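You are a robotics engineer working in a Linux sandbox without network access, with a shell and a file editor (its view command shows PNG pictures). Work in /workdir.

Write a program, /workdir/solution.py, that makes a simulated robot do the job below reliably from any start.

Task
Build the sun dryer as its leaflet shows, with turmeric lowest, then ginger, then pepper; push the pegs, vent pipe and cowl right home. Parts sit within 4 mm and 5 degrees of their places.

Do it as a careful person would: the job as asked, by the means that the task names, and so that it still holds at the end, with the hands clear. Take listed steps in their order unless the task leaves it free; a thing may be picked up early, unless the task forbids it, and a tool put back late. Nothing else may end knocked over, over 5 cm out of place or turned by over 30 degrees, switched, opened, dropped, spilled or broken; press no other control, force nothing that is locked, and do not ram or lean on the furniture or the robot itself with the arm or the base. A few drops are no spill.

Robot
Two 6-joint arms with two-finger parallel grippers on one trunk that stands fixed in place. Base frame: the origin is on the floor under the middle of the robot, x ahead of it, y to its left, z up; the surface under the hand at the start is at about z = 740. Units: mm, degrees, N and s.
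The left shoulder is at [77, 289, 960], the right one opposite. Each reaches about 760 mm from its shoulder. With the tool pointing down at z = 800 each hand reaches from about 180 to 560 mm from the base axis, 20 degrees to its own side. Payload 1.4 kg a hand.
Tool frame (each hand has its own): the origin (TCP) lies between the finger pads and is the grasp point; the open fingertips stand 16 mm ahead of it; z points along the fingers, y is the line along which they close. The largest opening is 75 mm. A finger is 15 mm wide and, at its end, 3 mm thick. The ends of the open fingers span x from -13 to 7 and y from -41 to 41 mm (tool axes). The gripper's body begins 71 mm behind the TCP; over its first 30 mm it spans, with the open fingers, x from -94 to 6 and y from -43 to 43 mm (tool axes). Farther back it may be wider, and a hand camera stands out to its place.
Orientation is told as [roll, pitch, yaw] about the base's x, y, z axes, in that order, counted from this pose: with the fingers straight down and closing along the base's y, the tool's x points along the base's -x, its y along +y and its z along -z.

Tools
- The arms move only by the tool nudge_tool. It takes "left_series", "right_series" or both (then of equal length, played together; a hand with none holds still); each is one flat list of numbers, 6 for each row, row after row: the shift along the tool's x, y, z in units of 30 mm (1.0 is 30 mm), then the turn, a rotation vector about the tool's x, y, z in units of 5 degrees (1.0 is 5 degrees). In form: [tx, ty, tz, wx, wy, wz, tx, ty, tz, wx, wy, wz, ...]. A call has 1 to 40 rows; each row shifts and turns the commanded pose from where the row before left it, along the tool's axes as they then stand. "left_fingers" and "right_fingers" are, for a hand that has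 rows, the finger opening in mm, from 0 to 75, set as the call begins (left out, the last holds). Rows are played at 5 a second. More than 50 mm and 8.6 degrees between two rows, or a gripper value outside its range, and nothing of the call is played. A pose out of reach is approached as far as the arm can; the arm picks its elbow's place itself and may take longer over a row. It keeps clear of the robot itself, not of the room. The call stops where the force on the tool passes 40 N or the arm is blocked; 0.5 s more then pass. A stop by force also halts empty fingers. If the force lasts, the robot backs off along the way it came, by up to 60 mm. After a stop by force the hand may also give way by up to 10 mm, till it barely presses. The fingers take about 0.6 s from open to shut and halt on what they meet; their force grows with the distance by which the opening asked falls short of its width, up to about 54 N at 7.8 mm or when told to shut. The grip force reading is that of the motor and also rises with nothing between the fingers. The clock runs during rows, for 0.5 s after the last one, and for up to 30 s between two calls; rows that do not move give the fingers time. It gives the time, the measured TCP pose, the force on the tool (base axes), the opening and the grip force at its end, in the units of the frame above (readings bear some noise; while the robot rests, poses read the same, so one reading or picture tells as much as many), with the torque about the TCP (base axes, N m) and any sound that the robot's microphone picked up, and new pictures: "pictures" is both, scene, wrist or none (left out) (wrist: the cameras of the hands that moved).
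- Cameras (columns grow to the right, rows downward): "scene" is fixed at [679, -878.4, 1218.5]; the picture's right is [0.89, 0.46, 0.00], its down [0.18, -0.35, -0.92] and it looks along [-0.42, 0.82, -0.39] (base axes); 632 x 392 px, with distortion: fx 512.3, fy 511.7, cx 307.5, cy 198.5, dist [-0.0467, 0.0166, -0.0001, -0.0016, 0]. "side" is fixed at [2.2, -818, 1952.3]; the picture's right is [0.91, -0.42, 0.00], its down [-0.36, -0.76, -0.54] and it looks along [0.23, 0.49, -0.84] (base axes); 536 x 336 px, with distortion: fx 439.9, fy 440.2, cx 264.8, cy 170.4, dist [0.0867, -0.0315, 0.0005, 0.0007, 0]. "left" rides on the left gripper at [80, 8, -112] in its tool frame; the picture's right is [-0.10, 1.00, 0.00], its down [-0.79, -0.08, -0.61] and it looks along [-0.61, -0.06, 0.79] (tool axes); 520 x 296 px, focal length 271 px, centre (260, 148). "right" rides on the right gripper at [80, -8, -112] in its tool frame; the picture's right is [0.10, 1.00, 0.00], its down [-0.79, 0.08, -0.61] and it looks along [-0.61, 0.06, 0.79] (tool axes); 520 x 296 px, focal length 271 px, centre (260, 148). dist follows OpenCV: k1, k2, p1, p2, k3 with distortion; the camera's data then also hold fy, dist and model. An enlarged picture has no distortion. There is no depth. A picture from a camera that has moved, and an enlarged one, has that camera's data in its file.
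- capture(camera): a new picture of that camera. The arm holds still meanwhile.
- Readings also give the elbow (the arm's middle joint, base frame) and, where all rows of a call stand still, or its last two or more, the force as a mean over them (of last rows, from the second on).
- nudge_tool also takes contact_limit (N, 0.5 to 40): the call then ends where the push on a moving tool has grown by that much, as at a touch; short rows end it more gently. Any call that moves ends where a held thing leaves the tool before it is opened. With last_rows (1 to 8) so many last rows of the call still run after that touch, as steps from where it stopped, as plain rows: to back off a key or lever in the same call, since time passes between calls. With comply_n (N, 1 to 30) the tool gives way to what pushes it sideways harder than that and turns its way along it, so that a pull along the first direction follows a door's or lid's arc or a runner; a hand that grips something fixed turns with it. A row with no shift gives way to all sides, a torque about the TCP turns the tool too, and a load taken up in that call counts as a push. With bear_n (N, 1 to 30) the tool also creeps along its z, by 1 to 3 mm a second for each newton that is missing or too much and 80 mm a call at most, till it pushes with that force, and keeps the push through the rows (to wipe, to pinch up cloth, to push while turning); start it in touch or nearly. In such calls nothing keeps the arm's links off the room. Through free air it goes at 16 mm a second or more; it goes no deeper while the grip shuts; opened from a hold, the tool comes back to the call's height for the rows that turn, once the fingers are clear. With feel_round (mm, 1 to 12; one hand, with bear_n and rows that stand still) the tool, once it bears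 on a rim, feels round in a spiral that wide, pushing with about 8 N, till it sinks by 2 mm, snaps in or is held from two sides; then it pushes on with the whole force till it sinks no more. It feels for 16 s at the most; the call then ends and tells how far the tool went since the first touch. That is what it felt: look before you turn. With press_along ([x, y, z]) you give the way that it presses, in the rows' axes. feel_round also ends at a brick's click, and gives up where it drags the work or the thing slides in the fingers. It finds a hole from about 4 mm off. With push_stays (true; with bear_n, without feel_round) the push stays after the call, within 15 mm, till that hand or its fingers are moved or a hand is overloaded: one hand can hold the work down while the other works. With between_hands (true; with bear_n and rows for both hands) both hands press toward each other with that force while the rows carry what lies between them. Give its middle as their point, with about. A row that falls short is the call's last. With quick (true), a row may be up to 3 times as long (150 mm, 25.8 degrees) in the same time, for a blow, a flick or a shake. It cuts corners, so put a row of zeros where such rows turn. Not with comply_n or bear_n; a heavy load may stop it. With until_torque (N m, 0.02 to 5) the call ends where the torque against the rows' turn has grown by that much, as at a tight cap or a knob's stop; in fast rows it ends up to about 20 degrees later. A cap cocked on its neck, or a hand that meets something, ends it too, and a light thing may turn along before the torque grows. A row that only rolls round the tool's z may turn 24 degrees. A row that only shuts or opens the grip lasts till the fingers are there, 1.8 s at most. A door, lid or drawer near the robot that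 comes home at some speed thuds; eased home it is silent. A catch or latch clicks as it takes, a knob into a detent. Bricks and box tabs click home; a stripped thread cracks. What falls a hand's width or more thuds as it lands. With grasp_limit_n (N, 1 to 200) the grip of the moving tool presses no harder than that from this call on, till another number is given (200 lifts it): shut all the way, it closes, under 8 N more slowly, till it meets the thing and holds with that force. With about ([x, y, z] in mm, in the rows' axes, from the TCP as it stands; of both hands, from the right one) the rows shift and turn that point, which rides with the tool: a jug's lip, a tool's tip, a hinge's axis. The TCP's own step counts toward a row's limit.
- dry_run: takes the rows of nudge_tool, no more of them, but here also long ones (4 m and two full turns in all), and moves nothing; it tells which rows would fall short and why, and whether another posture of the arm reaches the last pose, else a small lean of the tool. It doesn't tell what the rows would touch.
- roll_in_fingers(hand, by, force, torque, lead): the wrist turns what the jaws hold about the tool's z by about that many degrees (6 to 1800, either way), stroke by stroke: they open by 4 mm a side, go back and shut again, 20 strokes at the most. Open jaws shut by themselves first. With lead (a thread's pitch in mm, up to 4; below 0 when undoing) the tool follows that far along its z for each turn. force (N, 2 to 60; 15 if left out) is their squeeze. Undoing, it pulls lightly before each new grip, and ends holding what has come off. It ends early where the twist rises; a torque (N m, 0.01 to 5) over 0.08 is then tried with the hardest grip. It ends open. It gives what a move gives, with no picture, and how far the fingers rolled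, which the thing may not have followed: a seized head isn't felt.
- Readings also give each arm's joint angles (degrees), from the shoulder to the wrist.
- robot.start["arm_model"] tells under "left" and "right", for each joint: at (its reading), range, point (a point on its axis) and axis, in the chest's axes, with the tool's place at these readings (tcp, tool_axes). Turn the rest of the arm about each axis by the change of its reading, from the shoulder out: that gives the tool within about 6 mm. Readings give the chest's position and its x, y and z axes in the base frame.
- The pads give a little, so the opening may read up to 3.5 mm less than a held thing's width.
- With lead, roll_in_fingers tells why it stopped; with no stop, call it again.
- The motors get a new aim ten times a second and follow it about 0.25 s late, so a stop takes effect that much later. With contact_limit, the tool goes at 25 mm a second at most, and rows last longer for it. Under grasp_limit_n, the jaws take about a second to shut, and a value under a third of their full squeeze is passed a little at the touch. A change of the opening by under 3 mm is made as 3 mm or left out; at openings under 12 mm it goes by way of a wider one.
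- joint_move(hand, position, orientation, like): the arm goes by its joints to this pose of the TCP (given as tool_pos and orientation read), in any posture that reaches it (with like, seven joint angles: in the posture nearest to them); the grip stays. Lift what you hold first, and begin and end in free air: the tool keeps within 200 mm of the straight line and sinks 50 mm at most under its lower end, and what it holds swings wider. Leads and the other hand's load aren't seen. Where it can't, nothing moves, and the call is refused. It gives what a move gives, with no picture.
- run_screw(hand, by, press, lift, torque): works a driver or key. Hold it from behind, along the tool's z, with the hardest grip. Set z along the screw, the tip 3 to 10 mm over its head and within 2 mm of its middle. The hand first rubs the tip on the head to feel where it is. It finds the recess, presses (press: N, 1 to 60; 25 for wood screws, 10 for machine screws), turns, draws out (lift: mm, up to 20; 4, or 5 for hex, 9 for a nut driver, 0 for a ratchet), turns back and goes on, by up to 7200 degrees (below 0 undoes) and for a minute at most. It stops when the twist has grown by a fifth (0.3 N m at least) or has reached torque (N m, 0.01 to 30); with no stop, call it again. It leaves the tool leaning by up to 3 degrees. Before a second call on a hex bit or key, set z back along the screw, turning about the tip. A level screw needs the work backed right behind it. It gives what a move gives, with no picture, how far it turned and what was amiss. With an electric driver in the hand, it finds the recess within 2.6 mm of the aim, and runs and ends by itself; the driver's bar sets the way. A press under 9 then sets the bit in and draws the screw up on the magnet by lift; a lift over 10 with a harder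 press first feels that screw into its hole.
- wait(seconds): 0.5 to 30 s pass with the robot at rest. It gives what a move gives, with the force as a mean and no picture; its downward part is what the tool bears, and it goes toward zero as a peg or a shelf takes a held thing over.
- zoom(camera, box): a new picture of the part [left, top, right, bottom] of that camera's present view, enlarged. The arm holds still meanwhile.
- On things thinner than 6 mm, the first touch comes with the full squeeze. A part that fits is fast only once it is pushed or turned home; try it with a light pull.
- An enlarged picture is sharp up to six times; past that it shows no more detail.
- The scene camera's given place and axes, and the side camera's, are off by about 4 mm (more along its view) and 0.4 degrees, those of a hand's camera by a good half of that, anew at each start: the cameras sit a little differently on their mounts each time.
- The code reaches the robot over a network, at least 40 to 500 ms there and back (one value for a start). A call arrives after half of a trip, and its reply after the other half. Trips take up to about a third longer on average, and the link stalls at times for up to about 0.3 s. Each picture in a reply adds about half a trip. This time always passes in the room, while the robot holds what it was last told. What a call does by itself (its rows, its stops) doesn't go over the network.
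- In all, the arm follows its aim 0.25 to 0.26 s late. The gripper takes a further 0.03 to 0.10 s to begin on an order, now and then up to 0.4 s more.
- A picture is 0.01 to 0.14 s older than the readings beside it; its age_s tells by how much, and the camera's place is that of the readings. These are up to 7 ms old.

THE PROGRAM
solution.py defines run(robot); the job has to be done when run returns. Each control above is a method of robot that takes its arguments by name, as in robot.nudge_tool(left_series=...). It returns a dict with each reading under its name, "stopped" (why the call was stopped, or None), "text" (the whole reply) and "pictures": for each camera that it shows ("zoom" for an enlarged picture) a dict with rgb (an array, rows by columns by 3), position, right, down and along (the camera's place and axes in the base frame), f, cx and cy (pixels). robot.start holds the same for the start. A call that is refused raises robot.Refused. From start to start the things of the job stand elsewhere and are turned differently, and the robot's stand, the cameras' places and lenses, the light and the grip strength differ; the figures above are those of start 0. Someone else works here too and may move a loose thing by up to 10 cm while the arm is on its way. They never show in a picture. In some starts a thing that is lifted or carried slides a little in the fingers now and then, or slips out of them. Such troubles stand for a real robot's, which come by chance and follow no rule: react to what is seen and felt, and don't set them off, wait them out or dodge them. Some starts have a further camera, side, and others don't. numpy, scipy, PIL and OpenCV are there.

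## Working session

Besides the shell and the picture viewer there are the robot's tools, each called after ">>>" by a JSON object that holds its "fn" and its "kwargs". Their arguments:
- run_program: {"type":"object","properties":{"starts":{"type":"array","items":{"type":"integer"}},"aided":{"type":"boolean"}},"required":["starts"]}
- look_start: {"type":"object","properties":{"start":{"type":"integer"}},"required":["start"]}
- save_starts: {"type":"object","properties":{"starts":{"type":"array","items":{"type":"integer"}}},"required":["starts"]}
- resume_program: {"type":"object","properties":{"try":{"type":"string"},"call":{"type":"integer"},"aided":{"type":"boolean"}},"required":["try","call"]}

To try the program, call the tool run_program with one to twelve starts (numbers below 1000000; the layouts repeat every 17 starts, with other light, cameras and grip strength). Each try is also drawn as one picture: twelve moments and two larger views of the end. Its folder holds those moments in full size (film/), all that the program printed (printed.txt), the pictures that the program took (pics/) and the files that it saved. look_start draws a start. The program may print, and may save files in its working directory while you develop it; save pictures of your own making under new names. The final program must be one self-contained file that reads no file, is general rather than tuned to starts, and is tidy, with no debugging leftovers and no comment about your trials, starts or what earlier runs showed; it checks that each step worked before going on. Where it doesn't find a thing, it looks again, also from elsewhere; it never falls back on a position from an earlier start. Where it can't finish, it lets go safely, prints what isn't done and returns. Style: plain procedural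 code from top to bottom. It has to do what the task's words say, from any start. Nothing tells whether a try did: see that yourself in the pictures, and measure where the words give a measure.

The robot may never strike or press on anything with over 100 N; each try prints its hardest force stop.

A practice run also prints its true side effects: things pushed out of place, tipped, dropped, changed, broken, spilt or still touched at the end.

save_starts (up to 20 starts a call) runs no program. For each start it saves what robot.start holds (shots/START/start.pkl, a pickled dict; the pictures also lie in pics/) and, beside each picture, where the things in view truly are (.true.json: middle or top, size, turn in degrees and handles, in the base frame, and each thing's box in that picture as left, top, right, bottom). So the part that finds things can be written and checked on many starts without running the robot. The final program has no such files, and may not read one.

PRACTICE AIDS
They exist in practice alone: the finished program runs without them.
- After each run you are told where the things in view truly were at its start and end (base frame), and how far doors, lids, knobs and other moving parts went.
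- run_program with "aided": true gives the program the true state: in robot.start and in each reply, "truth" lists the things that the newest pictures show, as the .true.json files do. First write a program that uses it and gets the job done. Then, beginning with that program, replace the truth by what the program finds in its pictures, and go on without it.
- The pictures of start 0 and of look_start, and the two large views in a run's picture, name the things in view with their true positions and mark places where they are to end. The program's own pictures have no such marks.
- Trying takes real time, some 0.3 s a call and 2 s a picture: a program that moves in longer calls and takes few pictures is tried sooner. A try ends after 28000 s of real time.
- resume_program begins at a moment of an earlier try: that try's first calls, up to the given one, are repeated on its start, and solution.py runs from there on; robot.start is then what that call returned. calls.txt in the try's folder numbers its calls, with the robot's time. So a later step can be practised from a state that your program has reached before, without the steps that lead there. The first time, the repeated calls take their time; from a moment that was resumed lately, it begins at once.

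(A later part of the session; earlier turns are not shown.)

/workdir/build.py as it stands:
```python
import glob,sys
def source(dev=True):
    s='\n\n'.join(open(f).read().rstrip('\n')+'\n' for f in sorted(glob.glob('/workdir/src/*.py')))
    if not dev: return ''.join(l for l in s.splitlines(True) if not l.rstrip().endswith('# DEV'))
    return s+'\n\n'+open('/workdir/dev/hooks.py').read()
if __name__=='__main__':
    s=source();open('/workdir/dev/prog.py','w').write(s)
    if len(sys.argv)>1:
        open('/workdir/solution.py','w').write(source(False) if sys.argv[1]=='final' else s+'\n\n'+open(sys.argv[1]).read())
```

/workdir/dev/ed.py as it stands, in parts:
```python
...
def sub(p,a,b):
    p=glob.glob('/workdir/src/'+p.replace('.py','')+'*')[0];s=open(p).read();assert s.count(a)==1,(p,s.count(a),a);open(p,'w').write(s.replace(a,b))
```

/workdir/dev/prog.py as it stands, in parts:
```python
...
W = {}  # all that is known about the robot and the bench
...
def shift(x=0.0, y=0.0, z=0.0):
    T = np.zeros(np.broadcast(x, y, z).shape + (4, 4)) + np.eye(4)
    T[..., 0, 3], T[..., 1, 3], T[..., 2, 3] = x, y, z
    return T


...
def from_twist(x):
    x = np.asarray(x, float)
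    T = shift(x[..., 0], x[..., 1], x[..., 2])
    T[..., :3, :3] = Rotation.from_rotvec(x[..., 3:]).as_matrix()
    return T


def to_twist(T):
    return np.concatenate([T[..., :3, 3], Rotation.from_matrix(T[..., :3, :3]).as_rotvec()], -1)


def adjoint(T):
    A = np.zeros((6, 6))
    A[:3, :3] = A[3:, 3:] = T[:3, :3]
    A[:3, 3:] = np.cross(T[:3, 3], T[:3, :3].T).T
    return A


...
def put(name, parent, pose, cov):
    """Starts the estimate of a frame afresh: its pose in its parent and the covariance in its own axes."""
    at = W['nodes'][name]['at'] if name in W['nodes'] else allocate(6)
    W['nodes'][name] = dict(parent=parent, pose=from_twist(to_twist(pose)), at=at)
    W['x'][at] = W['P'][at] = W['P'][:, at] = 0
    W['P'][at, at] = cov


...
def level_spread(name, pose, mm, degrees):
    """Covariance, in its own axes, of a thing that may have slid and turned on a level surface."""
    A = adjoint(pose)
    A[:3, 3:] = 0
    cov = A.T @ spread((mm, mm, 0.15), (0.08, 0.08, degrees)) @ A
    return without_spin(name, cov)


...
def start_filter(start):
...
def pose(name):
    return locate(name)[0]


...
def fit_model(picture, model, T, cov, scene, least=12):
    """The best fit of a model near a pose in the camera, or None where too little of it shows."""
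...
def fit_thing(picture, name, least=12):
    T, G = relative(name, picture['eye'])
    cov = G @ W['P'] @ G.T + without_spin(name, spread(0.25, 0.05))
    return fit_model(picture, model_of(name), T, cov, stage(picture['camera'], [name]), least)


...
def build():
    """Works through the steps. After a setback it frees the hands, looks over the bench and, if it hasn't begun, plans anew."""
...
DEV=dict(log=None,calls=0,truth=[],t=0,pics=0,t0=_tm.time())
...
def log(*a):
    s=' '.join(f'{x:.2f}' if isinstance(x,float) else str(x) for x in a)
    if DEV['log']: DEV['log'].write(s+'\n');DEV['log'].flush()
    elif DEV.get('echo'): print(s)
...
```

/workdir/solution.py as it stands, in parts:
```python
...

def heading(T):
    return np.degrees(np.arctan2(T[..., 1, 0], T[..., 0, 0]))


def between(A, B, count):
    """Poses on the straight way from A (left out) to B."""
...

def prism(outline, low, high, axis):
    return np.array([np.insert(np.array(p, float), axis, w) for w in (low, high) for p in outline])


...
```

```bash
cd /workdir && cat src/70_motion* src/90_job*
```

```text
# ---------------------------------------------------------------- moving

ROW_UNITS = np.r_[30.0, 30, 30, np.radians([5, 5, 5])]
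STICTION = np.array([0.04, 0.15, 0.1, 0.24, 0.28, 0.26])  # degrees by which a moving joint trails its aim
STIFFNESS = np.array([310.0, 350, 300, 12, 12, 12])  # N m per radian
HARDEST_PUSH = 32


class Setback(Exception):
    """A step did not work; its text says how."""


def control(name, **arguments):
    try:
        reply = getattr(W['robot'], name)(**arguments)
    except W['robot'].Refused as refusal:
        raise Setback(f'the robot refused: {refusal}') from None
    take_readings(reply)
    W['snaps'] += str(reply.get('heard', '')).count('snap')
    return reply


def nudge(hand, steps, gap=None, **options):
    """Plays steps (poses, each in the tool's axes after the one before) and keeps track of the arm's aim."""
    rows = to_twist(np.asarray(steps)) / ROW_UNITS
    if gap is not None:
        options[hand + '_fingers'] = float(gap)
    reply = control('nudge_tool', **{hand + '_series': rows.ravel().tolist()}, **options)
    aims = [W['aim'][hand]]
    for step in from_twist(rows * ROW_UNITS):
        aims += list(between(aims[-1], aims[-1] @ step, 8))
    W['aim'][hand] = aims[apart(np.array(aims), W['state'][hand]['read'])[0].argmin() if reply['stopped'] else -1]
    if 'measured' in str(reply['stopped']):
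        W['aim'][hand] = W['state'][hand]['read']
    return not reply['stopped']


def follow(hand, q, gap=None, **options):
    """Goes through true joint angles, one a row. Tells whether the arm got through without a stop."""
    errors, state, last = W['x'][W['arms'][hand]], W['state'][hand], true_joints(hand)
    play, trail, aims = state['play'], W['trail'][hand], [state['q']]
    for row in q:
        moving = np.abs(row - last) > 0.04
        trail = np.where(moving, np.sign(row - last) * STICTION, trail)
        play = -np.sign(trail[0]) if moving[0] else play
        last = np.where(moving, row, last)
        aims.append(row - error_terms(hand, row - errors[:6], play) @ errors + trail - W['trail'][hand])
    poses = link_frames(hand, np.array(aims), nominal_mount(hand))[5]
    steps = inv(poses[:-1]) @ poses[1:]
    through = all(nudge(hand, steps[first:first + 40], gap, **options) for first in range(0, len(steps), 40))
    moved = W['state'][hand]['q'] - state['q']
    short = np.clip(W['trail'][hand] + aims[-1] - W['state'][hand]['q'], -STICTION, STICTION)
    W['trail'][hand] = np.where(np.abs(moved) > 0.5, trail, short)
    return through


def eased(count):
    return (1 - np.cos(np.linspace(0, np.pi, count + 1)[1:, None])) / 2


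def travel(hand, path, gap=None):
    for goal in path[1:]:
        start = true_joints(hand)
        tool = tool_at(hand, np.linspace(start, goal, 21))
        mm, degrees = apart(tool[:-1], tool[1:])
        count = int(max(20 * mm.max() / 22, 20 * degrees.max() / 4.6, min(mm.sum() / 6, 10))) + 3
        if not follow(hand, start + (goal - start) * eased(count), gap):
            raise Setback('the arm was stopped on its way')
        log('  leg', hand, apart(W['aim'][hand], W['state'][hand]['read'])[0], W['state'][hand]['q'])  # DEV
        relax(hand)
        W['aim'][hand] = W['state'][hand]['read']


def glide(hand, T, pace=8.0, gap=None, **options):
    """Takes the tool straight to a pose, by pace mm a row. Tells whether that was in reach and met no stop."""
    slack = from_twist(W['x'][W['nodes'][hand]['at']])
    mm, degrees = apart(pose(hand), T)
    q = joints_for(hand, between(pose(hand), T, int(max(mm / pace, 2 * degrees / pace)) + 1) @ inv(slack))
    return joint_room(hand, q).min() > -3 and follow(hand, q, gap, **options)


def miss(hand, T, points, free=(0, 0, 0)):
    """How far points that ride with the tool are from where the pose T puts them, save along a free direction."""
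    errors = apply(T @ inv(pose(hand)), points) - points
    return np.linalg.norm(errors - 0.7 * np.outer(errors @ free, free), axis=1).max()


def settle(hand, T, tolerance, free=(0, 0, 1), tries=5):
    """Goes to a pose in free air and corrects what the soft joints leave."""
    name, misses = W['held'][hand], [np.inf]
    for k in range(tries):
        misses.append(miss(hand, T, outline(name) if name else apply(pose(hand), [(0, 0, 10), (0, 0, -30), (20, 0, 0)]), free))
        log('  miss', misses[-1])  # DEV
        if misses[-1] < tolerance * (1 + k ** 2 / 12):
            break
        if (min(misses[-2:]) > 4.5 and misses[-1] > 0.75 * misses[-2]) or not glide(hand, T, 6):
            raise Setback('something holds the arm up')
    W['aim'][hand] = W['state'][hand]['read']


def set_fingers(hand, gap, **options):
    nudge(hand, [np.eye(4)] * 3, gap, **options)


def relax(hand):
    """Takes the arm's aim back to where the tool is, so that it no longer presses."""
    mm, degrees = apart(W['aim'][hand], W['state'][hand]['read'])
    if mm > 3:
        log('  lead', tw(inv(W['state'][hand]['read']) @ W['aim'][hand]))  # DEV
        poses = np.concatenate([[W['aim'][hand]], between(W['aim'][hand], W['state'][hand]['read'], int(mm / 10 + degrees / 4) + 2)])
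        nudge(hand, inv(poses[:-1]) @ poses[1:])


def press_down(hand, point):
    """Pushes straight down at a point, harder by steps, until something snaps. Tells whether it did.

    Each joint's aim leads by its share of the torque, so that the soft wrist pushes without tilting the tool."""
    points, axes = joint_axes(hand, link_frames(hand, true_joints(hand), pose('mount ' + hand)))
    lead = np.degrees((axes * np.cross((point - points) / 1000, (0, 0, -1))).sum(1) / STIFFNESS)
    start, snaps, force = W['state'][hand]['q'], W['snaps'], 0

    def ramp(forces):
        poses = link_frames(hand, start + np.outer(forces, lead), nominal_mount(hand))[5]
        return nudge(hand, inv(poses[:-1]) @ poses[1:])

    while force < HARDEST_PUSH and W['snaps'] == snaps:
        force += 4
        if not ramp(force - np.array([4, 2, 0, 0, 0])):
            return W['snaps'] > snaps
    ramp(np.linspace(force, 0, force // 3 + 2))
    return W['snaps'] > snaps
# ---------------------------------------------------------------- the job

SURVEY = np.array([[-10, -5, 85, 78, 105, -100], [15, -5, 90, 75, 115, -90], [40, -10, 95, 70, 120, -100],
                   [60, 20, 75, 60, 110, -100], [45, 35, 55, 70, 110, -100], [25, 5, 85, 75, 90, 0],
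                   [35, 10, 80, 70, 75, 90]], float)  # joint angles that hold a hand's camera high over the bench
OVER_BENCH, OVER_BACK = (0, 900, -900, 900, 0, TABLE + 175, 0), (580, 900, -900, 900, 0, TABLE + 275, 0)
BY_SIZE = ('base', 'holder', 'roof') + SIDES + PANELS + TRAYS + ('leaflet', 'pipe', 'cowl') + PEGS
MOST_SETBACKS, MOST_TRIES = 14, 10
TROUBLES = (Setback, ValueError, LookupError, ArithmeticError, cv2.error)  # a fit or plan that breaks down is a setback too


def survey_pictures(scatter):
    """Pictures of the whole bench from high above; scatter (degrees) gives other viewpoints."""
    park_both()
    pictures = [snapshot('scene')]
    for hand in HANDS:
        poses = SURVEY + RNG.uniform(-scatter, scatter, SURVEY.shape) * (1.5, 0.7, 0.7, 0.7, 1, 2)
        for q in poses[clearance(hand, poses, gripper_balls(12), obstacles(hand)) > 25]:
            path = path_to(hand, q, 12)
            if path:
                travel(hand, path, 12)
                pictures.append(snapshot(hand))
        park(hand)
    return pictures


def close_pictures(name):
    """Pictures from several sides of the place where a thing was last known."""
    x, y, _ = outline(name).mean(0)
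    hand, pictures = HANDS[int(y < 0)], []
    for _ in range(4):
        if go_to_view(hand, box(x - 80, x + 80, y - 80, y + 80, TABLE + 20, TABLE + 120), [], (280, 450)):
            pictures.append(snapshot(hand))
            study(pictures[-1], W['things'])
    park(hand)
    return pictures


def find_rack(pictures):
    """Finds the holder with the four boards that stand in it at the start."""
    if find('rack', pictures):
        W['nodes']['holder'] = W['nodes'].pop('rack')
        W['things'][-1:] = ['holder', *IN_HOLDER]
        for name, T in IN_HOLDER.items():
            put(name, 'holder', T, spread((0.5, 0.5, 0.2), 0.3) + level_spread(name, T, 1.0, 0.3))


def still_there(pictures, name):
    """Whether pictures show a thing where it was, or show too little of that place to tell."""
    now = dict(state=dict(W['state']))
    loosen(name, level_spread(name, pose(name), *((0.7, 0.5) if name in W['seated'] else (2, 1.5))))
    shown = by_sight(pictures, name)[0][:4]
    match = study_stored(shown, name)
    log('   still', name, len(shown), match)  # DEV
    revisit(now)
    return len(shown) < 2 or match > (POOR_MATCH if name in W['done'] else FAIR_MATCH)


def seek_again(name, pictures):
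    """Searches for a part that was lost. One that was built in and lies nowhere else is only hidden in the dryer."""
    slots = [site for site in slots_for(name) if apart(site['pose'], pose(name))[0] < 200]
    pictures = close_pictures(name) + pictures
    note_seek(name, pictures)  # DEV
    found = find(name, pictures, [site['pose'] for site in slots])
    slots = [site for site in slots if found and np.less(misfit(name, site['pose']), (5, 15 if name in PEGS else 6)).all()]
    if not found and name in W['done']:
        W['things'].append(name)
        return
    W['seated'].pop(name, None)
    for site in slots[:1]:
        put(name, site['frame'], inv(pose(site['frame'])) @ pose(name), without_spin(name, spread(0.8, 0.8)))
        if 'home' in site:
            W['seated'][name] = site['home']
    if name not in W['seated']:
        W['done'].discard(name)
        W['pushed'].discard(name)


def seek(name, pictures):
    if name in W['homes']:
        seek_again(name, pictures)
    elif name == 'holder' and name not in W['nodes']:
        find_rack(pictures)
    elif name not in IN_HOLDER or 'holder' in W['nodes']:
        find(name, pictures)


def survey(needed):
    """Looks over the bench, checks what is known and finds what isn't. It looks again from elsewhere for what is needed."""
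    pictures = []
    for scatter in (6 * bool(W['setbacks']), 12, 20):
        new = survey_pictures(scatter)
        pictures = new + pictures[:16]
        for name in BY_SIZE:
            if name in W['things'] and not still_there(new, name):
                lose(name)
            if name not in W['things']:
                seek(name, pictures)
        name_trays(new)
        if all(name in W['things'] for name in needed):
            still_there(new, 'shelf')
            note_bench(pictures)
            W['unseen'] += [OVER_BACK] * ('leaflet' not in W['things'])
            note_survey(pictures)  # DEV
            return
    raise Setback('not found: ' + ', '.join(name for name in needed if name not in W['things']))


def set_aside(hand, name):
    """Puts a held part back where it came from or, failing that, on a free place."""
    tried = []
    for _ in range(4):
        sites = [W['grip']['source']] + sorted(stopover_sites(name, 4000), key=lambda site: site['cost'])[:300]
        site = next((site for site in sites if all(apart(site['pose'], T)[0] > 30 for T in tried)
                     and (site['frame'] or 'shelf') in W['things'] and like_pose(hand, name, site) is not None), None)
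        if site is None:
            break
        tried.append(site['pose'])
        try:
            return put_in(hand, name, site)
        except Setback as problem:
            log('  SETBACK aside', problem)  # DEV
            if not W['held'][hand] or W['state'][hand]['gap'] < 1.5:
                return None
    for _ in range(12):
        lower = shift(z=-min(25, outline(name)[:, 2].min() - TABLE + 3)) @ pose(hand)
        if not joint_room(hand, joints_for(hand, lower)) > 0 or not glide(hand, lower, 4, contact_limit=8):
            break
    relax(hand)
    return set_fingers(hand, W['grip']['openings'])


def free_hands():
    """Leaves both hands empty and clear of the work, whatever state a step was left in."""
    for hand in HANDS:
        name = W['held'][hand]
        if name and W['state'][hand]['gap'] > 1.5:
            set_aside(hand, name)
        if W['held'][hand]:
            put(name, None, pose(name), np.eye(6))
            W['held'][hand] = None
            lose(name)
        if pose(hand)[2, 3] < TABLE + 260:
            relax(hand)
            balls, boxes = gripper_balls(W['state'][hand]['gap']), obstacles(hand)
            poses = np.array([shift(z=up) @ pose(hand) @ shift(z=-back) for up, back in ((40, 0), (25, 20), (0, 40), (20, 0))])
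            gaps = np.minimum(clearance(hand, joints_for(hand, poses), balls, boxes), 12)
            if gaps.max() > -20:
                glide(hand, poses[gaps.argmax()], 6, contact_limit=20)


def move(name, plan):
    log('PLAN', name, plan['hand'], plan['costs'], plan['target']['frame'], tw(plan['poses']))  # DEV
    checkpoint(name)  # DEV
    W['grip'] = plan
    take(name, plan)
    put_in(plan['hand'], name, plan['target'])


def prepare():
    """Plans the steps. Small parts to which the growing dryer would bar the way are first moved to handier places."""
    steps = plan_steps()
    W['homes'] = {name: step['home'] for name, step in steps.items()}
    log('front', heading(W['homes']['back']), {name: round(step['cost']) for name, step in steps.items()})  # DEV
    for name in PUSH_FITS:
        endings, later = steps[name]['endings'], steps[name]['boxes']
        if all(plan['costs'] > 40 for plan in direct_plans(name, site_of(name), endings, later)):
            plans = relays(name, site_of(name), boxes_for(name), endings, later)
            if plans:
                move(name, cheapest(plans))
    W['planned'] = True


def is_home(name):
    if name not in W['seated'] or (name in PUSH_FITS and name not in W['pushed']):
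        return False
    mm, degrees = misfit(name, pose('base') @ W['homes'][name])
    log('  home?', name, mm, degrees)  # DEV
    return mm < (2.8 if name in TRAYS else 3.3) and (degrees < 4.2 or name in PEGS)


def advance(name):
    """Does the next thing that brings a part toward its home."""
    W['tries'][name] += 1
    if is_home(name):
        W['done'].add(name)
        for peg in PEGS if name in (PEGS[-1], STEPS[-1]) else ():
            inspect_peg(peg)
    elif name in PEGS and name in W['seated'] and misfit(name, pose('base') @ W['seated'][name])[0] < 24:
        pinch_home(name)
    else:
        move(name, choose_plan(name))


def steps_left():
    """The parts still to be worked on. One that is in the dryer but can't be got to sit better doesn't hold up the rest."""
    return [name for name in STEPS if name not in W['done'] and (W['tries'][name] < MOST_TRIES or name not in W['seated'])]


def build():
    """Works through the steps. After a setback it frees the hands, looks over the bench and, if it hasn't begun, plans anew."""
    while steps_left():
        name = steps_left()[0]
        if W['tries'][name] >= MOST_TRIES:
            raise Setback(f'the {name} did not come to sit in its place')
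        try:
            if W['upset'] or name not in W['things']:
                free_hands()
                survey(('base', name) if W['seated'] else ('base',) + STEPS)
                W.update(upset=False, planned=bool(W['seated']))
            elif not W['planned']:
                prepare()
            else:
                advance(name)
        except TROUBLES as problem:
            log('SETBACK', name, problem, '' if isinstance(problem, Setback) else 'CRASH ' + _tb.format_exc())  # DEV
            W.update(upset=True, setbacks=W['setbacks'] + 1)
            if W['setbacks'] > MOST_SETBACKS:
                raise


def run(robot):
    W['robot'] = robot
    W['robot'] = dev_start(robot)  # DEV
    start_filter(robot.start)
    W.update(things=['shelf'], unseen=[OVER_BENCH, OVER_BACK], homes={}, seated={}, pushed=set(), done=set(),
             tries=dict.fromkeys(STEPS, 0), snaps=0, setbacks=0, upset=True, planned=False)
    for stint in (build, free_hands, park_both):
        try:
            stint()
        except TROUBLES as problem:
            log('SETBACK last', problem, '' if isinstance(problem, Setback) else 'CRASH ' + _tb.format_exc())  # DEV
            print('Stopped:', problem)
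    left_over = [name for name in STEPS if name not in W['done']]
    print('Not done: ' + ', '.join(left_over) if left_over else 'The dryer is built.')
    dev_end()  # DEV
```

```bash
cd /workdir && cat src/80_skills*
```

```text
# ---------------------------------------------------------------- handling

# What takes a part, where that isn't both sides, and how high above their own origins such parts take it.
ANCHORS = {'pipe': ('roof',), 'cowl': ('pipe',)}
MOUTH_HEIGHTS = {'side': 125, 'roof': 28, 'pipe': 54}
LET_GO_ABOVE = {'peg': 0.5, 'tray': 0.8}  # mm; other parts are pressed lightly onto their seats
FIRM = 200  # lifts the limit on the grip's force
PINCHED_SPAN = 36  # the widest that the fingers stand about a tenon and the head of a peg that is home


def path_to(hand, goal, gap):
    name, upright = W['held'][hand], None
    balls = gripper_balls(max(gap, W['state'][hand]['gap']))
    if name:
        T = relative(name, hand)[0]
        balls = np.vstack([balls, load_balls(name, T)])
        upright = T[:3, 2] if KIND[name] == 'tray' else None
    return find_path(hand, true_joints(hand), goal, balls, obstacles(hand, [name]), upright)


def go(hand, goal, gap=None):
    """Takes an arm to true joint angles by a clear way. The fingers go to gap as it sets off if they have room, else at the end."""
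    path = path_to(hand, goal, gap or 0)
    if path is None:
        raise Setback('no clear way was found')
    sweep = np.vstack([gripper_balls(width) for width in np.linspace(W['state'][hand]['gap'], gap or 0, 5)])
    roomy = clearance(hand, true_joints(hand)[None], sweep, obstacles(hand), -20)[0] > 6
    travel(hand, path, gap if roomy else None)
    if gap is not None and not roomy:
        set_fingers(hand, gap)


def go_near(hand, poses, gap=None):
    """Goes to the first of some tool poses that is within reach and has room, or else to the roomiest."""
    name, q = W['held'][hand], joints_for(hand, poses)
    balls = gripper_balls(gap or W['state'][hand]['gap'])
    if name:
        balls = np.vstack([balls, load_balls(name, relative(name, hand)[0])])
    room = np.minimum(clearance(hand, q, balls, obstacles(hand, [name])), 10) + 2 * np.minimum(joint_room(hand, q), 4)
    go(hand, q[room.argmax()], gap)


def park(hand):
    if np.abs(true_joints(hand) - PARK).max() > 10:
        go(hand, PARK)


def park_both():
    for hand in HANDS:
        park(hand)


def go_to_view(hand, points, leave_out, distances):
    """Takes a hand to where its camera sees many of the points. Tells whether it found such a place."""
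    view = find_view(hand, points, leave_out, distances)
    path = None if view is None else path_to(hand, view, 12)
    if path:
        travel(hand, path, 12)
    return bool(path)


def pass_through(hand, offsets, **options):
    """Moves the tool, without turning it, through offsets from where it is."""
    start = pose(hand)
    return all(glide(hand, shift(*offset) @ start, **options) for offset in offsets)


def misfit(name, T):
    """How far a thing is from a pose, in mm and degrees, going by the nearest of its like poses."""
    offsets = inv(T @ ALIKE[KIND[name]]) @ pose(name)
    middle, turns = model_of(name)['middle'], to_twist(offsets)[:, 3:] * (1, 1, model_of(name)['turns'] > 0)
    nearest = apart(np.eye(4), offsets)[1].argmin()
    return np.linalg.norm(apply(offsets[nearest], middle) - middle), np.degrees(np.linalg.norm(turns[nearest]))


def anchored(seat, anchors):
    """The pose of a seat in the dryer, going by where some of its parts really are."""
    real = np.array([apply(relative(other, 'base')[0], (0, 0, MOUTH_HEIGHTS[KIND[other]]))[0] for other in anchors])
    ideal = np.array([apply(W['seated'][other], (0, 0, MOUTH_HEIGHTS[KIND[other]]))[0] for other in anchors])
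    skew = np.degrees((real[0, 1] - real[-1, 1]) / (ideal[0, 0] - ideal[-1, 0])) if len(anchors) == 2 else 0.0
    return pose('base') @ shift(*(real - ideal).mean(0)) @ turn('z', skew) @ seat


def site_pose(name, site):
    """Where a thing has to go at a site."""
    if site['frame'] != 'base' or name in SIDES:
        return (pose(site['frame']) if site['frame'] else np.eye(4)) @ site['seat']
    if name in PEGS:
        return anchored(site['seat'], [min(SIDES, key=lambda side: apart(W['seated'][side], site['seat'])[0])])
    return anchored(site['seat'], ANCHORS.get(name, SIDES))


def in_tool_spread(name, T, mm, degrees):
    """Covariance, in a held thing's axes, from standard deviations in the tool's; T is its pose in the tool."""
    A = adjoint(inv(T))
    return without_spin(name, A @ spread(mm, degrees) @ A.T)


def lose(name):
    """Notes that a thing is no longer where it was known, and keeps the arms off that part of the bench."""
    (x0, y0, _), (x1, y1, top) = outline(name).min(0), outline(name).max(0)
    W['unseen'].append((x0 - 100, x1 + 100, y0 - 100, y1 + 100, 0, min(top, TABLE + 195), 0))
    W['things'] = [other for other in W['things'] if other != name]


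def check_place(name, pictures):
    """Makes sure that a thing still stands where it was seen."""
    before = pose(name)
    spreads = [level_spread(name, before, 0.3, 0.3), level_spread(name, before, 10, 7)]
    matches = study_together(pictures, name, spreads)
    log('  place', name, np.round(matches, 2), misfit(name, before))  # DEV
    if max(matches, default=1) > GOOD_MATCH and misfit(name, before)[0] < 8:
        return
    if max(matches, default=1) < GOOD_MATCH:
        for T in lookalikes(name, before)[::-1] if W['nodes'][name]['parent'] is None else ():
            put(name, None, T, level_spread(name, T, 4, 4))
            if max(study_together(pictures, name, spreads[:1]), default=0) > GOOD_MATCH:
                break
        else:
            lose(name)
    raise Setback(f'the {name} was not where it had been seen')


def check_grip(hand, pictures):
    """Measures how the held thing sits in the fingers; it can slide and turn between their pads."""
    name = W['held'][hand]
    T = relative(name, hand)[0]
    spreads = [in_tool_spread(name, T, (1.2, 0.15, 1.2), (0.5, 2, 0.5)), in_tool_spread(name, T, (8, 0.3, 8), (1.5, 12, 1.5))]
    matches = study_together(pictures, name, spreads)
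    log('  grip', name, np.round(matches, 2), 'slid', tw(relative(name, hand)[0] @ inv(W['nodes'][name]['pose'])))  # DEV
    if W['state'][hand]['gap'] < 1.5:
        raise Setback(f'the {name} slipped out of the fingers')
    return max(matches, default=0) > GOOD_MATCH


def look_at(cameras, points, names):
    """Enlarged pictures of some points, with the named things fitted to them."""
    pictures = [picture for picture in (snapshot(camera, points) for camera in cameras) if picture]
    for picture in pictures:
        study(picture, names)
    return pictures


def check_bench(hand, leave_out):
    """Makes sure, as far as the scene camera and a hand's camera show them, that the other things have not been moved."""
    matches = {name: [] for name in W['things'] if name != leave_out}
    for picture in (snapshot('scene'), snapshot(hand)):
        for name in matches:
            matches[name] += [fit['match'] for fit in study(picture, [name]) if fit['worth'] > 25]
    for name in matches:
        if name not in ('shelf', 'leaflet') and W['nodes'][name]['parent'] is None and max(matches[name], default=1) < FAIR_MATCH:
            log('  ODD', name, np.round(matches[name], 2))  # DEV
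            check_place(name, look_at([hand, 'scene'], outline(name), []))


def dryer(leave_out=None):
    return ['base'] + [name for name in W['seated'] if name != leave_out]


def take(name, plan):
    """Looks at a thing from close by, grips it, lifts it and checks the grip."""
    hand, grasp, opening, hover = plan['hand'], plan['poses'], plan['openings'], shift(*plan['source']['empty'][0])
    park(OTHER[hand])
    go_near(hand, np.array([shift(z=up) @ pose(name) @ grasp @ shift(z=-back)
                            for back, up in ((65, 0), (45, 25), (25, 45), (0, 60), (45, 0), (0, 42))]), opening)
    check_bench(hand, name)
    check_place(name, look_at([hand, 'scene'], outline(name), []))
    log_truth(name)  # DEV
    go(hand, joints_for(hand, hover @ pose(name) @ grasp))
    settle(hand, hover @ pose(name) @ grasp, 1.2)
    check_place(name, look_at([hand, 'scene'], outline(name), []))
    goal = pose(name) @ grasp
    settle(hand, hover @ goal, 1.2)
    if not glide(hand, goal, 5, contact_limit=14) and not glide(hand, goal, 4, contact_limit=10):
        raise Setback('the fingers met something')
    settle(hand, goal, 1.2, (0, 0, 0), 3)
    log('  before grip', tw(inv(pose(hand)) @ goal))  # DEV
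    set_fingers(hand, 0, grasp_limit_n=FIRM)
    if not -4.4 < W['state'][hand]['gap'] - plan['widths'] < 2:
        set_fingers(hand, opening)
        raise Setback(f'the fingers missed the {name}')
    in_hand = from_twist(to_twist(relative(name, hand)[0] @ grasp) * (1, 0, 1, 0, 1, 0)) @ inv(grasp)
    put(name, hand, in_hand, in_tool_spread(name, in_hand, (0.8, 0.3, 0.8), 0.8))
    W['held'][hand] = name
    W['seated'].pop(name, None)
    W['pushed'].discard(name)
    pass_through(hand, plan['source']['loaded'][::-1], pace=6)
    check_grip(hand, look_at([hand, 'scene'], outline(name), []))
    mm, degrees = apart(inv(in_hand), inv(relative(name, hand)[0]))
    if mm > 7 or degrees > 12:
        raise Setback(f'the {name} slid in the fingers')


def like_pose(hand, name, site):
    """The like pose in which the held thing goes to a site most easily with the grip as it is, or None."""
    grasp = dict(poses=inv(relative(name, hand)[0])[None], widths=np.array([W['grip']['widths']]),
                 openings=np.array([W['grip']['openings']]))
    costs = rate_grasps(hand, name, dict(site, pose=site_pose(name, site)), grasp, obstacles(hand, [name], False), -1.5)[:, 0]
    return ALIKE[KIND[name]][costs.argmin()] if np.isfinite(costs.min()) else None


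def look_at_work(hand, name, site, helper=False):
    """Measures a held part together with what is to take it; the other hand's camera can add a view."""
    points = np.vstack([outline(name), apply(site_pose(name, site) @ inv(pose(name)), outline(name))])
    fixed = {'base': dryer(), 'holder': ['holder'], None: []}[site['frame']]
    helper = helper and go_to_view(OTHER[hand], points, [name], (200, 380))
    pictures = look_at(['scene', hand] + [OTHER[hand]] * helper, points, [])
    if fixed:
        matches = study_together(pictures, fixed[0], [level_spread(fixed[0], pose(fixed[0]), mm, mm / 2) for mm in (0.2, 6)])
        for other in fixed[1:]:
            loosen(other, without_spin(other, spread(0.15, 0.15)))
        matches += [fit['match'] for picture in pictures for fit in study(picture, fixed[1:])]
        if max(matches, default=1) < FAIR_MATCH:
            lose(fixed[0])
            raise Setback(f'the {fixed[0]} was not where it had been seen')
    seen = check_grip(hand, pictures)
    log('  doubt', doubt(name, 'base'), 'helper', helper)  # DEV
    park(OTHER[hand])
    return seen


def tool_goal(hand, site, offset):
    """The tool's pose that holds its part at an offset from a site."""
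    name = W['held'][hand]
    return shift(*offset) @ site_pose(name, site) @ site['like'] @ inv(relative(name, hand)[0])


def slide(hand, T, way):
    """Takes the tool by feel through offsets from a pose. Tells whether it got to the last without being held up."""
    for last, offset in zip(way, way[1:]):
        goal, direction = shift(*offset) @ T, (offset - last) / np.linalg.norm(offset - last)
        for _ in range(2):
            glide(hand, goal, 4, contact_limit=16)
            lag = (goal - pose(hand))[:3, 3] @ direction
            log('  at', offset, 'lag', lag, tw(inv(goal) @ pose(hand)))  # DEV
            if lag < 2.6:
                break
        else:
            return False
    return True


def draw_out(hand, T, site):
    """Takes a part back out the way it came; T is the tool's pose at the way's end. Tells whether it came free."""
    relax(hand)
    here = (pose(hand) - T)[:3, 3]
    return slide(hand, T, [here] + [offset for offset in site['loaded'][::-1] if np.linalg.norm(offset) > np.linalg.norm(here) + 4])


def comes_to_rest(hand, name, site):
    """Brings a part that has passed its way in to rest. Tells whether it is then seen to be in its place."""
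    if KIND[name] not in LET_GO_ABOVE:
        glide(hand, tool_goal(hand, site, (0, 0, -1.5)), 2, contact_limit=12)
    look_at_work(hand, name, site)
    if name in TRAYS:
        settle(hand, tool_goal(hand, site, (0, 0, LET_GO_ABOVE['tray'])), 0.9)
    mm, degrees = misfit(name, site_pose(name, site))
    log('  held misfit', mm, degrees)  # DEV
    if name in PEGS:
        return mm < min(6, 22 - site.get('short', 0)) and degrees < 25
    return mm < (3.2 if site['frame'] else 6) and degrees < 6


def let_go(hand, name, site):
    """Takes the push off a thing that stands, opens the fingers, backs away and sees where it has come to rest."""
    relax(hand)
    T = pose(name)
    set_fingers(hand, W['grip']['openings'])
    W['held'][hand] = None
    if site['frame']:
        put(name, site['frame'], inv(pose(site['frame'])) @ T, without_spin(name, spread(0.8, 0.8)))
    else:
        T = shift(*T[:2, 3], site['seat'][2, 3]) @ inv(shift(*site['seat'][:3, 3])) @ site['seat'] @ site['like']
        put(name, None, T, level_spread(name, T, 2.5, 2.5))
    if 'home' in site:
        W['seated'][name] = site['home']
    pass_through(hand, site['empty'])
    wide = without_spin(name, spread(5, 5)) if site['frame'] else level_spread(name, T, 10, 10)
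    matches = study_together(look_at([hand, 'scene'], outline(name), dryer(name)), name, [wide * 0])
    if min(matches, default=0) < GOOD_MATCH:
        go_to_view(hand, outline(name), [name], (200, 380))
        matches = study_together(look_at([hand, 'scene'], outline(name), dryer(name)), name, [wide * 0, wide])
    log('  result', name, np.round(matches, 2), misfit(name, site_pose(name, site)))  # DEV
    log_truth(name)  # DEV
    if max(matches, default=1) < FAIR_MATCH:
        raise Setback(f'the {name} did not stay where it was put')


def choose_like(hand, name, site):
    site['like'] = like_pose(hand, name, site)
    if site['like'] is None:
        raise Setback(f'with this grip, the place for the {name} is out of reach')


def put_in(hand, name, site):
    """Carries the held thing to a site and puts it in; where it is held up, it is drawn back and measured anew."""
    look, mouth, *inside = site['loaded']
    steps = int(np.linalg.norm(inside[0] - mouth) / 4.5) + 2 if inside else 1
    way = np.vstack([np.linspace(mouth, (inside + [mouth])[0], steps)] + inside[1:] + [(0, 0, LET_GO_ABOVE.get(KIND[name], 0))])
    inward = (way[1] - way[0]) / np.linalg.norm(way[1] - way[0])
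    choose_like(hand, name, site)
    go_near(hand, np.array([tool_goal(hand, site, look + (0, 0, rise)) for rise in (25, 12, 0)]))
    look_at_work(hand, name, site)
    for tried in range(4):
        choose_like(hand, name, site)
        go(hand, joints_for(hand, tool_goal(hand, site, look)))
        settle(hand, tool_goal(hand, site, look), 1.2)
        if site['frame'] != 'base':
            check_bench(hand, name)
        seen = look_at_work(hand, name, site, tried > 0)
        if site['frame'] and not tried and (not seen or doubt(name, site['frame']) > 0.8):
            look_at_work(hand, name, site, True)
        log_truth(name)  # DEV
        checkpoint('hover ' + name)  # DEV
        end = tool_goal(hand, site, np.cross(inward, RNG.normal(0, 0.5 * max(tried - 1, 0), 3)))
        settle(hand, shift(*look) @ end, 1.5)
        settle(hand, shift(*mouth) @ end, 0.7, inward)
        snaps = W['snaps']
        try:
            rests = slide(hand, end, way) and comes_to_rest(hand, name, site)
        except Setback:
            draw_out(hand, end, site)
            raise
        if rests and name in ('pipe', 'cowl') and 'home' in site:
            push_home(hand, name, snaps)
        if rests or not draw_out(hand, end, site):
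            return let_go(hand, name, site)
    raise Setback(f'the {name} would not go in')


def push_home(hand, name, snaps):
    """Presses the held pipe or cowl down until it snaps in; snaps is the count from before it was set on."""
    for _ in range(2):
        if W['snaps'] == snaps:
            relax(hand)
            press_down(hand, pose(name)[:3, 3])
    if W['snaps'] > snaps:
        W['pushed'].add(name)


def shortfall(name):
    """How far a peg stands out of its tenon beyond its head's length, going by the side or by the roof that holds the side."""
    seat = W['seated'][name]
    return min(-(inv(T) @ pose(name))[0, 3] for T in (site_pose(name, seat_site(name, seat)), anchored(seat, ['roof'])))


def pinch_home(name):
    """Squeezes a peg that has been started home between two fingers, so that the push doesn't shift the dryer."""
    site, (poses, costs), choices = seat_site(name, W['seated'][name]), pinch_poses(20000), []
    short = shortfall(name)
    behind, opening = shift(-max(short - 13, 0)), min(48 + 2 * max(short, 0), 75)
    for hand in HANDS:
        boxes, rooms, gaps = obstacles(hand, [name], False), [], []
        for offset, gap in ((shift(z=30) @ behind, opening), (behind, opening), (np.eye(4), 46)):
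            q = joints_for(hand, site_pose(name, site) @ offset @ poses)
            rooms.append(joint_room(hand, q))
            gaps.append(clearance(hand, q, gripper_balls(gap), boxes))
        room, gap = np.min(rooms, 0), np.min(gaps, 0)
        choices += [dict(hand=hand, poses=poses[k], costs=costs[k] + 15 / room[k] + 2 / gap[k])
                    for k in np.flatnonzero((room > 1.5) & (gap > 0.5))]
    plan = cheapest(choices)
    hand = plan['hand']
    log('  pinch', hand, short, plan['costs'], len(choices), tw(plan['poses']))  # DEV

    def goal(offset):
        return site_pose(name, site) @ offset @ plan['poses']

    park(OTHER[hand])
    go(hand, joints_for(hand, goal(shift(z=30) @ behind)), opening)
    settle(hand, goal(shift(z=18) @ behind), 1.5)
    look_at([hand, 'scene'], np.vstack([outline(name), apply(site_pose(name, site), box(-30, 40, -35, 35, -20, 20))]), dryer())
    settle(hand, goal(shift(z=18) @ behind), 1.0)
    if not glide(hand, goal(behind), 4, contact_limit=14) and not glide(hand, goal(behind), 3, contact_limit=10):
        raise Setback('the fingers met something')
    settle(hand, goal(np.eye(4)), 0.8, (0, 0, 0), 4)
    checkpoint('pinch ' + name)  # DEV
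    for force in (FIRM, FIRM):
        set_fingers(hand, 0, grasp_limit_n=force)
    span = W['state'][hand]['gap']
    for force in (15, 4):  # let go at once, a peg springs back
        set_fingers(hand, 0, grasp_limit_n=force)
    for force in (4, FIRM):
        set_fingers(hand, 52, grasp_limit_n=force)
    pass_through(hand, RISE)
    put(name, 'base', inv(pose('base')) @ site_pose(name, site), spread((1.5, 0.4, 0.4), 1.5))
    pictures = look_at([hand, 'scene'], outline(name), dryer(name))
    matches = study_together(pictures, name, [np.zeros((6, 6)), np.diag([short ** 2, 0, 0, 0, 0, 0])])
    log('  pinched', span, np.round(matches, 2), tw(inv(site_pose(name, site)) @ pose(name)))  # DEV
    log_truth(name)  # DEV
    if max(matches, default=1) < FAIR_MATCH:
        raise Setback(f'the {name} is not in its hole')
    if span < PINCHED_SPAN and shortfall(name) < (2 if short > 4 else 2.8):
        W['pushed'].add(name)


def inspect_peg(name):
    """Looks at a peg anew from close by. One that stands out again is no longer done."""
    points = apply(pose(name), box(-40, 40, -25, 25, -10, 20))
    hand = HANDS[int(points[:, 1].mean() < 0)]
    park(OTHER[hand])
    cameras = [hand] * go_to_view(hand, np.vstack([outline(name), points]), [name], (170, 280)) + ['scene']
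    pictures = look_at(cameras, points, dryer(name))
    matches = study_together(pictures, name, [spread((1, 0.2, 0.2), 0.5), spread((8, 0.5, 0.5), 1)])
    log('  inspected', name, np.round(matches, 2), shortfall(name))  # DEV
    log_truth(name)  # DEV
    if max(matches, default=1) < FAIR_MATCH or shortfall(name) > 2.8:
        W['pushed'].discard(name)
        W['done'].discard(name)
```

```bash
cd /workdir && grep -n "forget_calibration\|fit_thing\|fit_model" dev/hooks.py dev/tools.py dev/xlib.py src/* | cut -c1-160; cat dev/ed.py; cat dev/hooks.py | head -120
```

```text
src/30_filter.py:64:    forget_calibration()
src/30_filter.py:67:def forget_calibration():
src/40_vision.py:212:def fit_model(picture, model, T, cov, scene, least=12):
src/40_vision.py:229:def fit_thing(picture, name, least=12):
src/40_vision.py:232:    return fit_model(picture, model_of(name), T, cov, stage(picture['camera'], [name]), least)
src/45_looking.py:35:        fit = fit_thing(picture, name)
import glob
def sub(p,a,b):
    p=glob.glob('/workdir/src/'+p.replace('.py','')+'*')[0];s=open(p).read();assert s.count(a)==1,(p,s.count(a),a);open(p,'w').write(s.replace(a,b))
# ---- dev hooks
import traceback as _tb,os as _os,pickle as _pk,time as _tm,json as _js,glob as _gl
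np.set_printoptions(precision=2,suppress=True,linewidth=170)
DEV=dict(log=None,calls=0,truth=[],t=0,pics=0,t0=_tm.time())
_NAME={'slate dryer base':'base','dryer side':'side','black back panel':'back','turmeric tray':'turmeric','ginger tray':'ginger','pepper tray':'pepper','framed front pane':'pane','glazed dryer roof':'roof','roof peg':'peg','black vent pipe':'pipe','vent cowl':'cowl','panel holder':'holder','sun dryer leaflet':'leaflet'}
def log(*a):
    s=' '.join(f'{x:.2f}' if isinstance(x,float) else str(x) for x in a)
    if DEV['log']: DEV['log'].write(s+'\n');DEV['log'].flush()
    elif DEV.get('echo'): print(s)
def tw(T): return np.round(to_twist(T)*[1,1,1,57.3,57.3,57.3],2)
def note_fit(picture,name,fit):
    d=apart(relative(name,picture['eye'])[0],fit['pose'])
    log(f"      fit {picture['camera']} f{picture['f']:.0f} {name} m{fit['match']:.2f} n{fit['worth']:.0f} w{fit['width']:.1f} d{d[0]:.1f}mm {d[1]:.1f}deg")
class Proxy:
    def __init__(s,r): s.r=r;s.start=r.start;s.Refused=r.Refused;DEV['truth']=r.start.get('truth',[])
    def __getattr__(s,k):
        f=getattr(s.r,k)
        def g(**a):
            r=f(**a);DEV['calls']+=1;DEV['t']=r.get('time_s',DEV['t']);DEV['reply']=r
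            if r.get('truth'): DEV['truth']=r['truth'];keep_truth()
            h=[h for h in HANDS if h+'_series' in a]
            o=f"  [{DEV['calls']}] {DEV['t']:.0f}s {k}"
            if h:
                h=h[0];rows=np.reshape(a[h+'_series'],(-1,6))
                o+=f" {h} n{len(rows)} {np.linalg.norm(rows[:,:3],axis=1).sum()*30:.1f}mm pos{r[h+'_tool_pos']} F{r.get(h+'_mean force',r[h+'_ft_force'])} gap{r[h+'_finger_gap']} g{r[h+'_finger_force']}"
            o+=' '+' '.join(f'{x}={y}' for x,y in a.items() if not x.endswith('_series'))
            if r.get('stopped'): o+=' STOPPED '+str(r['stopped'])
            extra=[l for l in r['text'].splitlines() if not l.startswith(('time_s','left_','right_','chest','left joints','right joints'))]
            if extra and k not in('zoom','capture'): o+=' || '+' '.join(extra)[:400]
            log(o);return r
        return g
def dev_start(robot):
    DEV['log']=open('log.txt','w');DEV['s']=int(_os.getcwd().split('start')[-1].split('_')[0]);return Proxy(robot)
def checkpoint(tag):
    d={k:v for k,v in W.items() if k not in('robot','layers','pictures')}
    _pk.dump((d,DEV['calls']),open(f"ck_{DEV['calls']:04d}_{tag.replace(' ','')}.pkl",'wb'));log('== checkpoint',tag,'call',DEV['calls'],f"cpu {_tm.process_time():.0f} wall {_tm.time()-DEV['t0']:.0f}")
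def restore(path):
    d,DEV['calls']=_pk.load(open(path,'rb'));W.update(d)
def _tpose(t):
    n=_NAME[t['name']];c=t['centre'];T=shift(c[0],c[1],t['foot_top_z'][0])@turn('z',t['yaw'])
    if n=='side': return T@shift(-5)
    if n=='leaflet': return T@turn('z',90)@shift(-96.5)@REST_POSES[n][0]
    return T@REST_POSES[KIND.get(n,n)][0]
def dev_layout(s):
    th={}
    for f in sorted(_gl.glob(f'/workdir/shots/{s%17}/pics/*.true.json')):
        for t in _js.load(open(f))['things']:
            if t['name'] in _NAME: th[(t['name'],tuple(t['centre']))]=t
    out={}
    for t in sorted(th.values(),key=lambda t:-t['centre'][1]):
        n=_NAME[t['name']]
        if n in('side','peg'): n+=' 2' if n+' 1' in out else ' 1'
        out[n]=_tpose(t)
    if 'holder' not in out: out['holder']=out['side 1']@inv(IN_HOLDER['side 1'])
    return out
def log_truth(name):
    """true middle of a thing against the estimate, in the dryer's axes"""
    c=apply(pose(name),model_of(name)['middle'])[0]
    L=[t for t in DEV['truth'] if _NAME.get(t['name'])==name.split()[0]]
    if not L: return
    t=min(L,key=lambda t:np.linalg.norm(t['centre']-c));B=pose('base')
    log('    truth',name,'in base',(t['centre']-DEV.get('tbase',B[:3,3]))@B[:3,:3],'est',apply(inv(B),c)[0],'yaw',t['yaw'],'est',round(heading(pose(name)),1),'tilt',t.get('tilt'),t['foot_top_z'],t['size'])
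def note_picture(picture,names):
    if not DEV['log'] or not picture or picture.get('noted'): return
    picture['noted']=1;_os.makedirs('snap',exist_ok=True)
    d={k:v for k,v in W.items() if k not in('robot','layers','pictures')}
    picture.setdefault('call',DEV['calls']);k=picture['call']
    while _os.path.exists(f'snap/{k}.pkl'): k=str(k)+'b'
    _pk.dump((d,picture,list(names)),open(f'snap/{k}.pkl','wb'));log('    snap',k)
def note_survey(pictures):
    if DEV['log'] and not _os.path.exists('survey.pkl'):
        _pk.dump(({k:v for k,v in W.items() if k not in('robot','layers')},[{k:v for k,v in p.items() if k!='shades'} for p in pictures],DEV['truth']),open('survey_done.pkl','wb'))
def keep_truth():
    for t in DEV['truth']:
        if _NAME.get(t['name'])=='base': DEV['tbase']=np.array(t['centre'])-(0,0,20)
    if 'tbase' not in DEV or not W.get('homes'): return
    R=pose('base')[:3,:3]
    for t in DEV['truth']:
        n=_NAME.get(t['name']);c=(t['centre']-DEV['tbase'])@R
        names=[m for m in STEPS if m.split()[0]==n]
        if names:
            m=min(names,key=lambda m:np.linalg.norm(apply(pose(m),model_of(m)['middle'])[0]-t['centre']))
            DEV.setdefault('off',{})[m]=(c-apply(W['homes'][m],model_of(m)['middle'])[0],t['tilt'])
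def dev_end():
    if DEV['truth']:
        control('capture',camera='scene');o=DEV.get('off',{})
        log('VERDICT',' '.join(f"{m}:{np.linalg.norm(o[m][0]):.1f}" for m in STEPS if m in o));log('OFFS',{m:np.round(v[0],1).tolist() for m,v in o.items()})
    checkpoint('end');print('setbacks',W['setbacks'],'cpu',round(_tm.process_time()))
def note_seek(name,pictures):
    if DEV['log'] and name in W['nodes'] and DEV.setdefault('seeks',{}).setdefault(name,0)<2:
        DEV['seeks'][name]+=1
        _pk.dump(({k:v for k,v in W.items() if k not in('robot','layers')},[{k:v for k,v in p.items() if k!='shades'} for p in pictures],DEV['truth'],name),open(f"seek_{DEV['calls']:04d}_{name.replace(' ','')}.pkl",'wb'))
        log('  SEEK',name,[(t['centre'],t['yaw'],t['tilt'],t['foot_top_z']) for t in DEV['truth'] if _NAME.get(t['name'])==name.split()[0]])
```

```bash
cd /workdir/dev && python3 - <<'E'
from ed import sub
sub('30_filter','''    forget_calibration()


def forget_calibration():
    """Keeps the estimates of the robot's errors but gives them their full uncertainty."""
    blocks =''','''    blocks =''')
sub('30_filter','''    for at, cov in blocks:
        W['P'][at] = W['P'][:, at] = 0
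        W['P'][at, at] = cov''','''    for at, cov in blocks:
        W['P'][at, at] = cov''')
sub('30_filter','''def start_filter(start):
''','''def start_filter(start):
    """Sets up the frames of the arms and cameras, with the errors that they may have."""
''')
sub('30_filter','def put(name, parent, pose, cov):','def put(name, parent, T, cov):')
sub('30_filter','pose=from_twist(to_twist(pose)), at=at','pose=from_twist(to_twist(T)), at=at')
sub('30_filter','def level_spread(name, pose, mm, degrees):','def level_spread(name, T, mm, degrees):')
sub('30_filter','A = adjoint(pose)','A = adjoint(T)')
sub('30_filter','''        pose = shift(*picture['position'])
        pose[:3, :3] =''','''        T = shift(*picture['position'])
        T[:3, :3] =''')
sub('30_filter',"['read']) @ pose, np.eye(6))","['read']) @ T, np.eye(6))")
sub('30_filter',"None, pose, np.eye(6))","None, T, np.eye(6))")
sub('40_vision','likeness = (steps','cosine = (steps')
sub('40_vision','0.3 + likeness','0.3 + cosine')
sub('40_vision','def fit_model(picture, model, T, cov, scene, least=12):','def fit_model(picture, model, T, cov, scene):')
sub('40_vision','''    if samples['worth'].sum() < least:
        return None
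    J''','''    if samples['worth'].sum() < LEAST_WORTH:
        return None
    J''')
sub('40_vision',"        if samples['worth'].sum() < least:","        if samples['worth'].sum() < LEAST_WORTH:")
sub('40_vision','def fit_thing(picture, name, least=12):','def fit_thing(picture, name):')
sub('40_vision',"[name]), least)","[name]))")
sub('40_vision',"HAND_MODELS = {}\n","HAND_MODELS = {}\nLEAST_WORTH = 12  # edge samples of full contrast that a fit needs\n")
sub('90_job','''            log('  SETBACK aside', problem)  # DEV
''','''            log('  SETBACK aside', problem)  # DEV
            print(f'Setting the {name} aside: {problem}')
''')
sub('90_job','''            W.update(upset=True, setbacks''','''            print(f'Working on the {name}: {problem}')
            W.update(upset=True, setbacks''')
E
cat > /workdir/dev/lint.py <<'E'
import ast,sys,builtins
sys.path.insert(0,'/workdir');import build
s=build.source(False);t=ast.parse(s)
top={}
for n in t.body:
    if isinstance(n,(ast.FunctionDef,ast.ClassDef)): top[n.name]=n
    elif isinstance(n,ast.Assign):
        for x in ast.walk(n):
            if isinstance(x,ast.Name) and isinstance(x.ctx,ast.Store) and any(x in list(ast.walk(g)) for g in n.targets): top[x.id]=n
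    elif isinstance(n,(ast.Import,ast.ImportFrom)):
        for a in n.names: top[a.asname or a.name]=n
loads={x.id for x in ast.walk(t) if isinstance(x,ast.Name) and isinstance(x.ctx,ast.Load)}
print('unused top',[k for k in top if k not in loads])
for f in [n for n in t.body if isinstance(n,ast.FunctionDef)]:
    st={x.id for x in ast.walk(f) if isinstance(x,ast.Name) and isinstance(x.ctx,ast.Store)}|{x.arg for x in ast.walk(f) if isinstance(x,ast.arg)}|{x.name for x in ast.walk(f) if isinstance(x,ast.ExceptHandler) and x.name}|{x.name for x in ast.walk(f) if isinstance(x,ast.FunctionDef) and x is not f}
    ld={x.id for x in ast.walk(f) if isinstance(x,ast.Name) and isinstance(x.ctx,ast.Load)}
    u=st-ld-{'_'};sh=st&set(top);und=ld-st-set(top)-set(dir(builtins))
    if u or sh or und: print(f.name,'unused',u,'shadow',sh,'undefined',und)
print(len(s.splitlines()),'lines; longest',max(map(len,s.splitlines())))
E
cd /workdir && python3 dev/lint.py
```

```text
unused top ['heading', 'run']
prism unused set() shadow {'outline'} undefined set()
2336 lines; longest 138
```

```bash
cd /workdir/dev && python3 - <<'E'
from ed import sub
sub('10_frames','''def heading(T):
    return np.degrees(np.arctan2(T[..., 1, 0], T[..., 0, 0]))


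''','')
sub('20_models','def prism(outline, low','def prism(section, low')
sub('20_models','for p in outline])','for p in section])')
open('hooks.py','a').write('''def heading(T):
    return np.degrees(np.arctan2(T[..., 1, 0], T[..., 0, 0]))
''')
E
cd /workdir && python3 dev/lint.py && python3 build.py dev/empty.py && python3 -c "import ast;ast.parse(open('solution.py').read())" && du -sh runs && df -h . | tail -1
```

```text
unused top ['run']
2332 lines; longest 138
26G	runs
/dev/vda        252G   28G   54G  34% /
```

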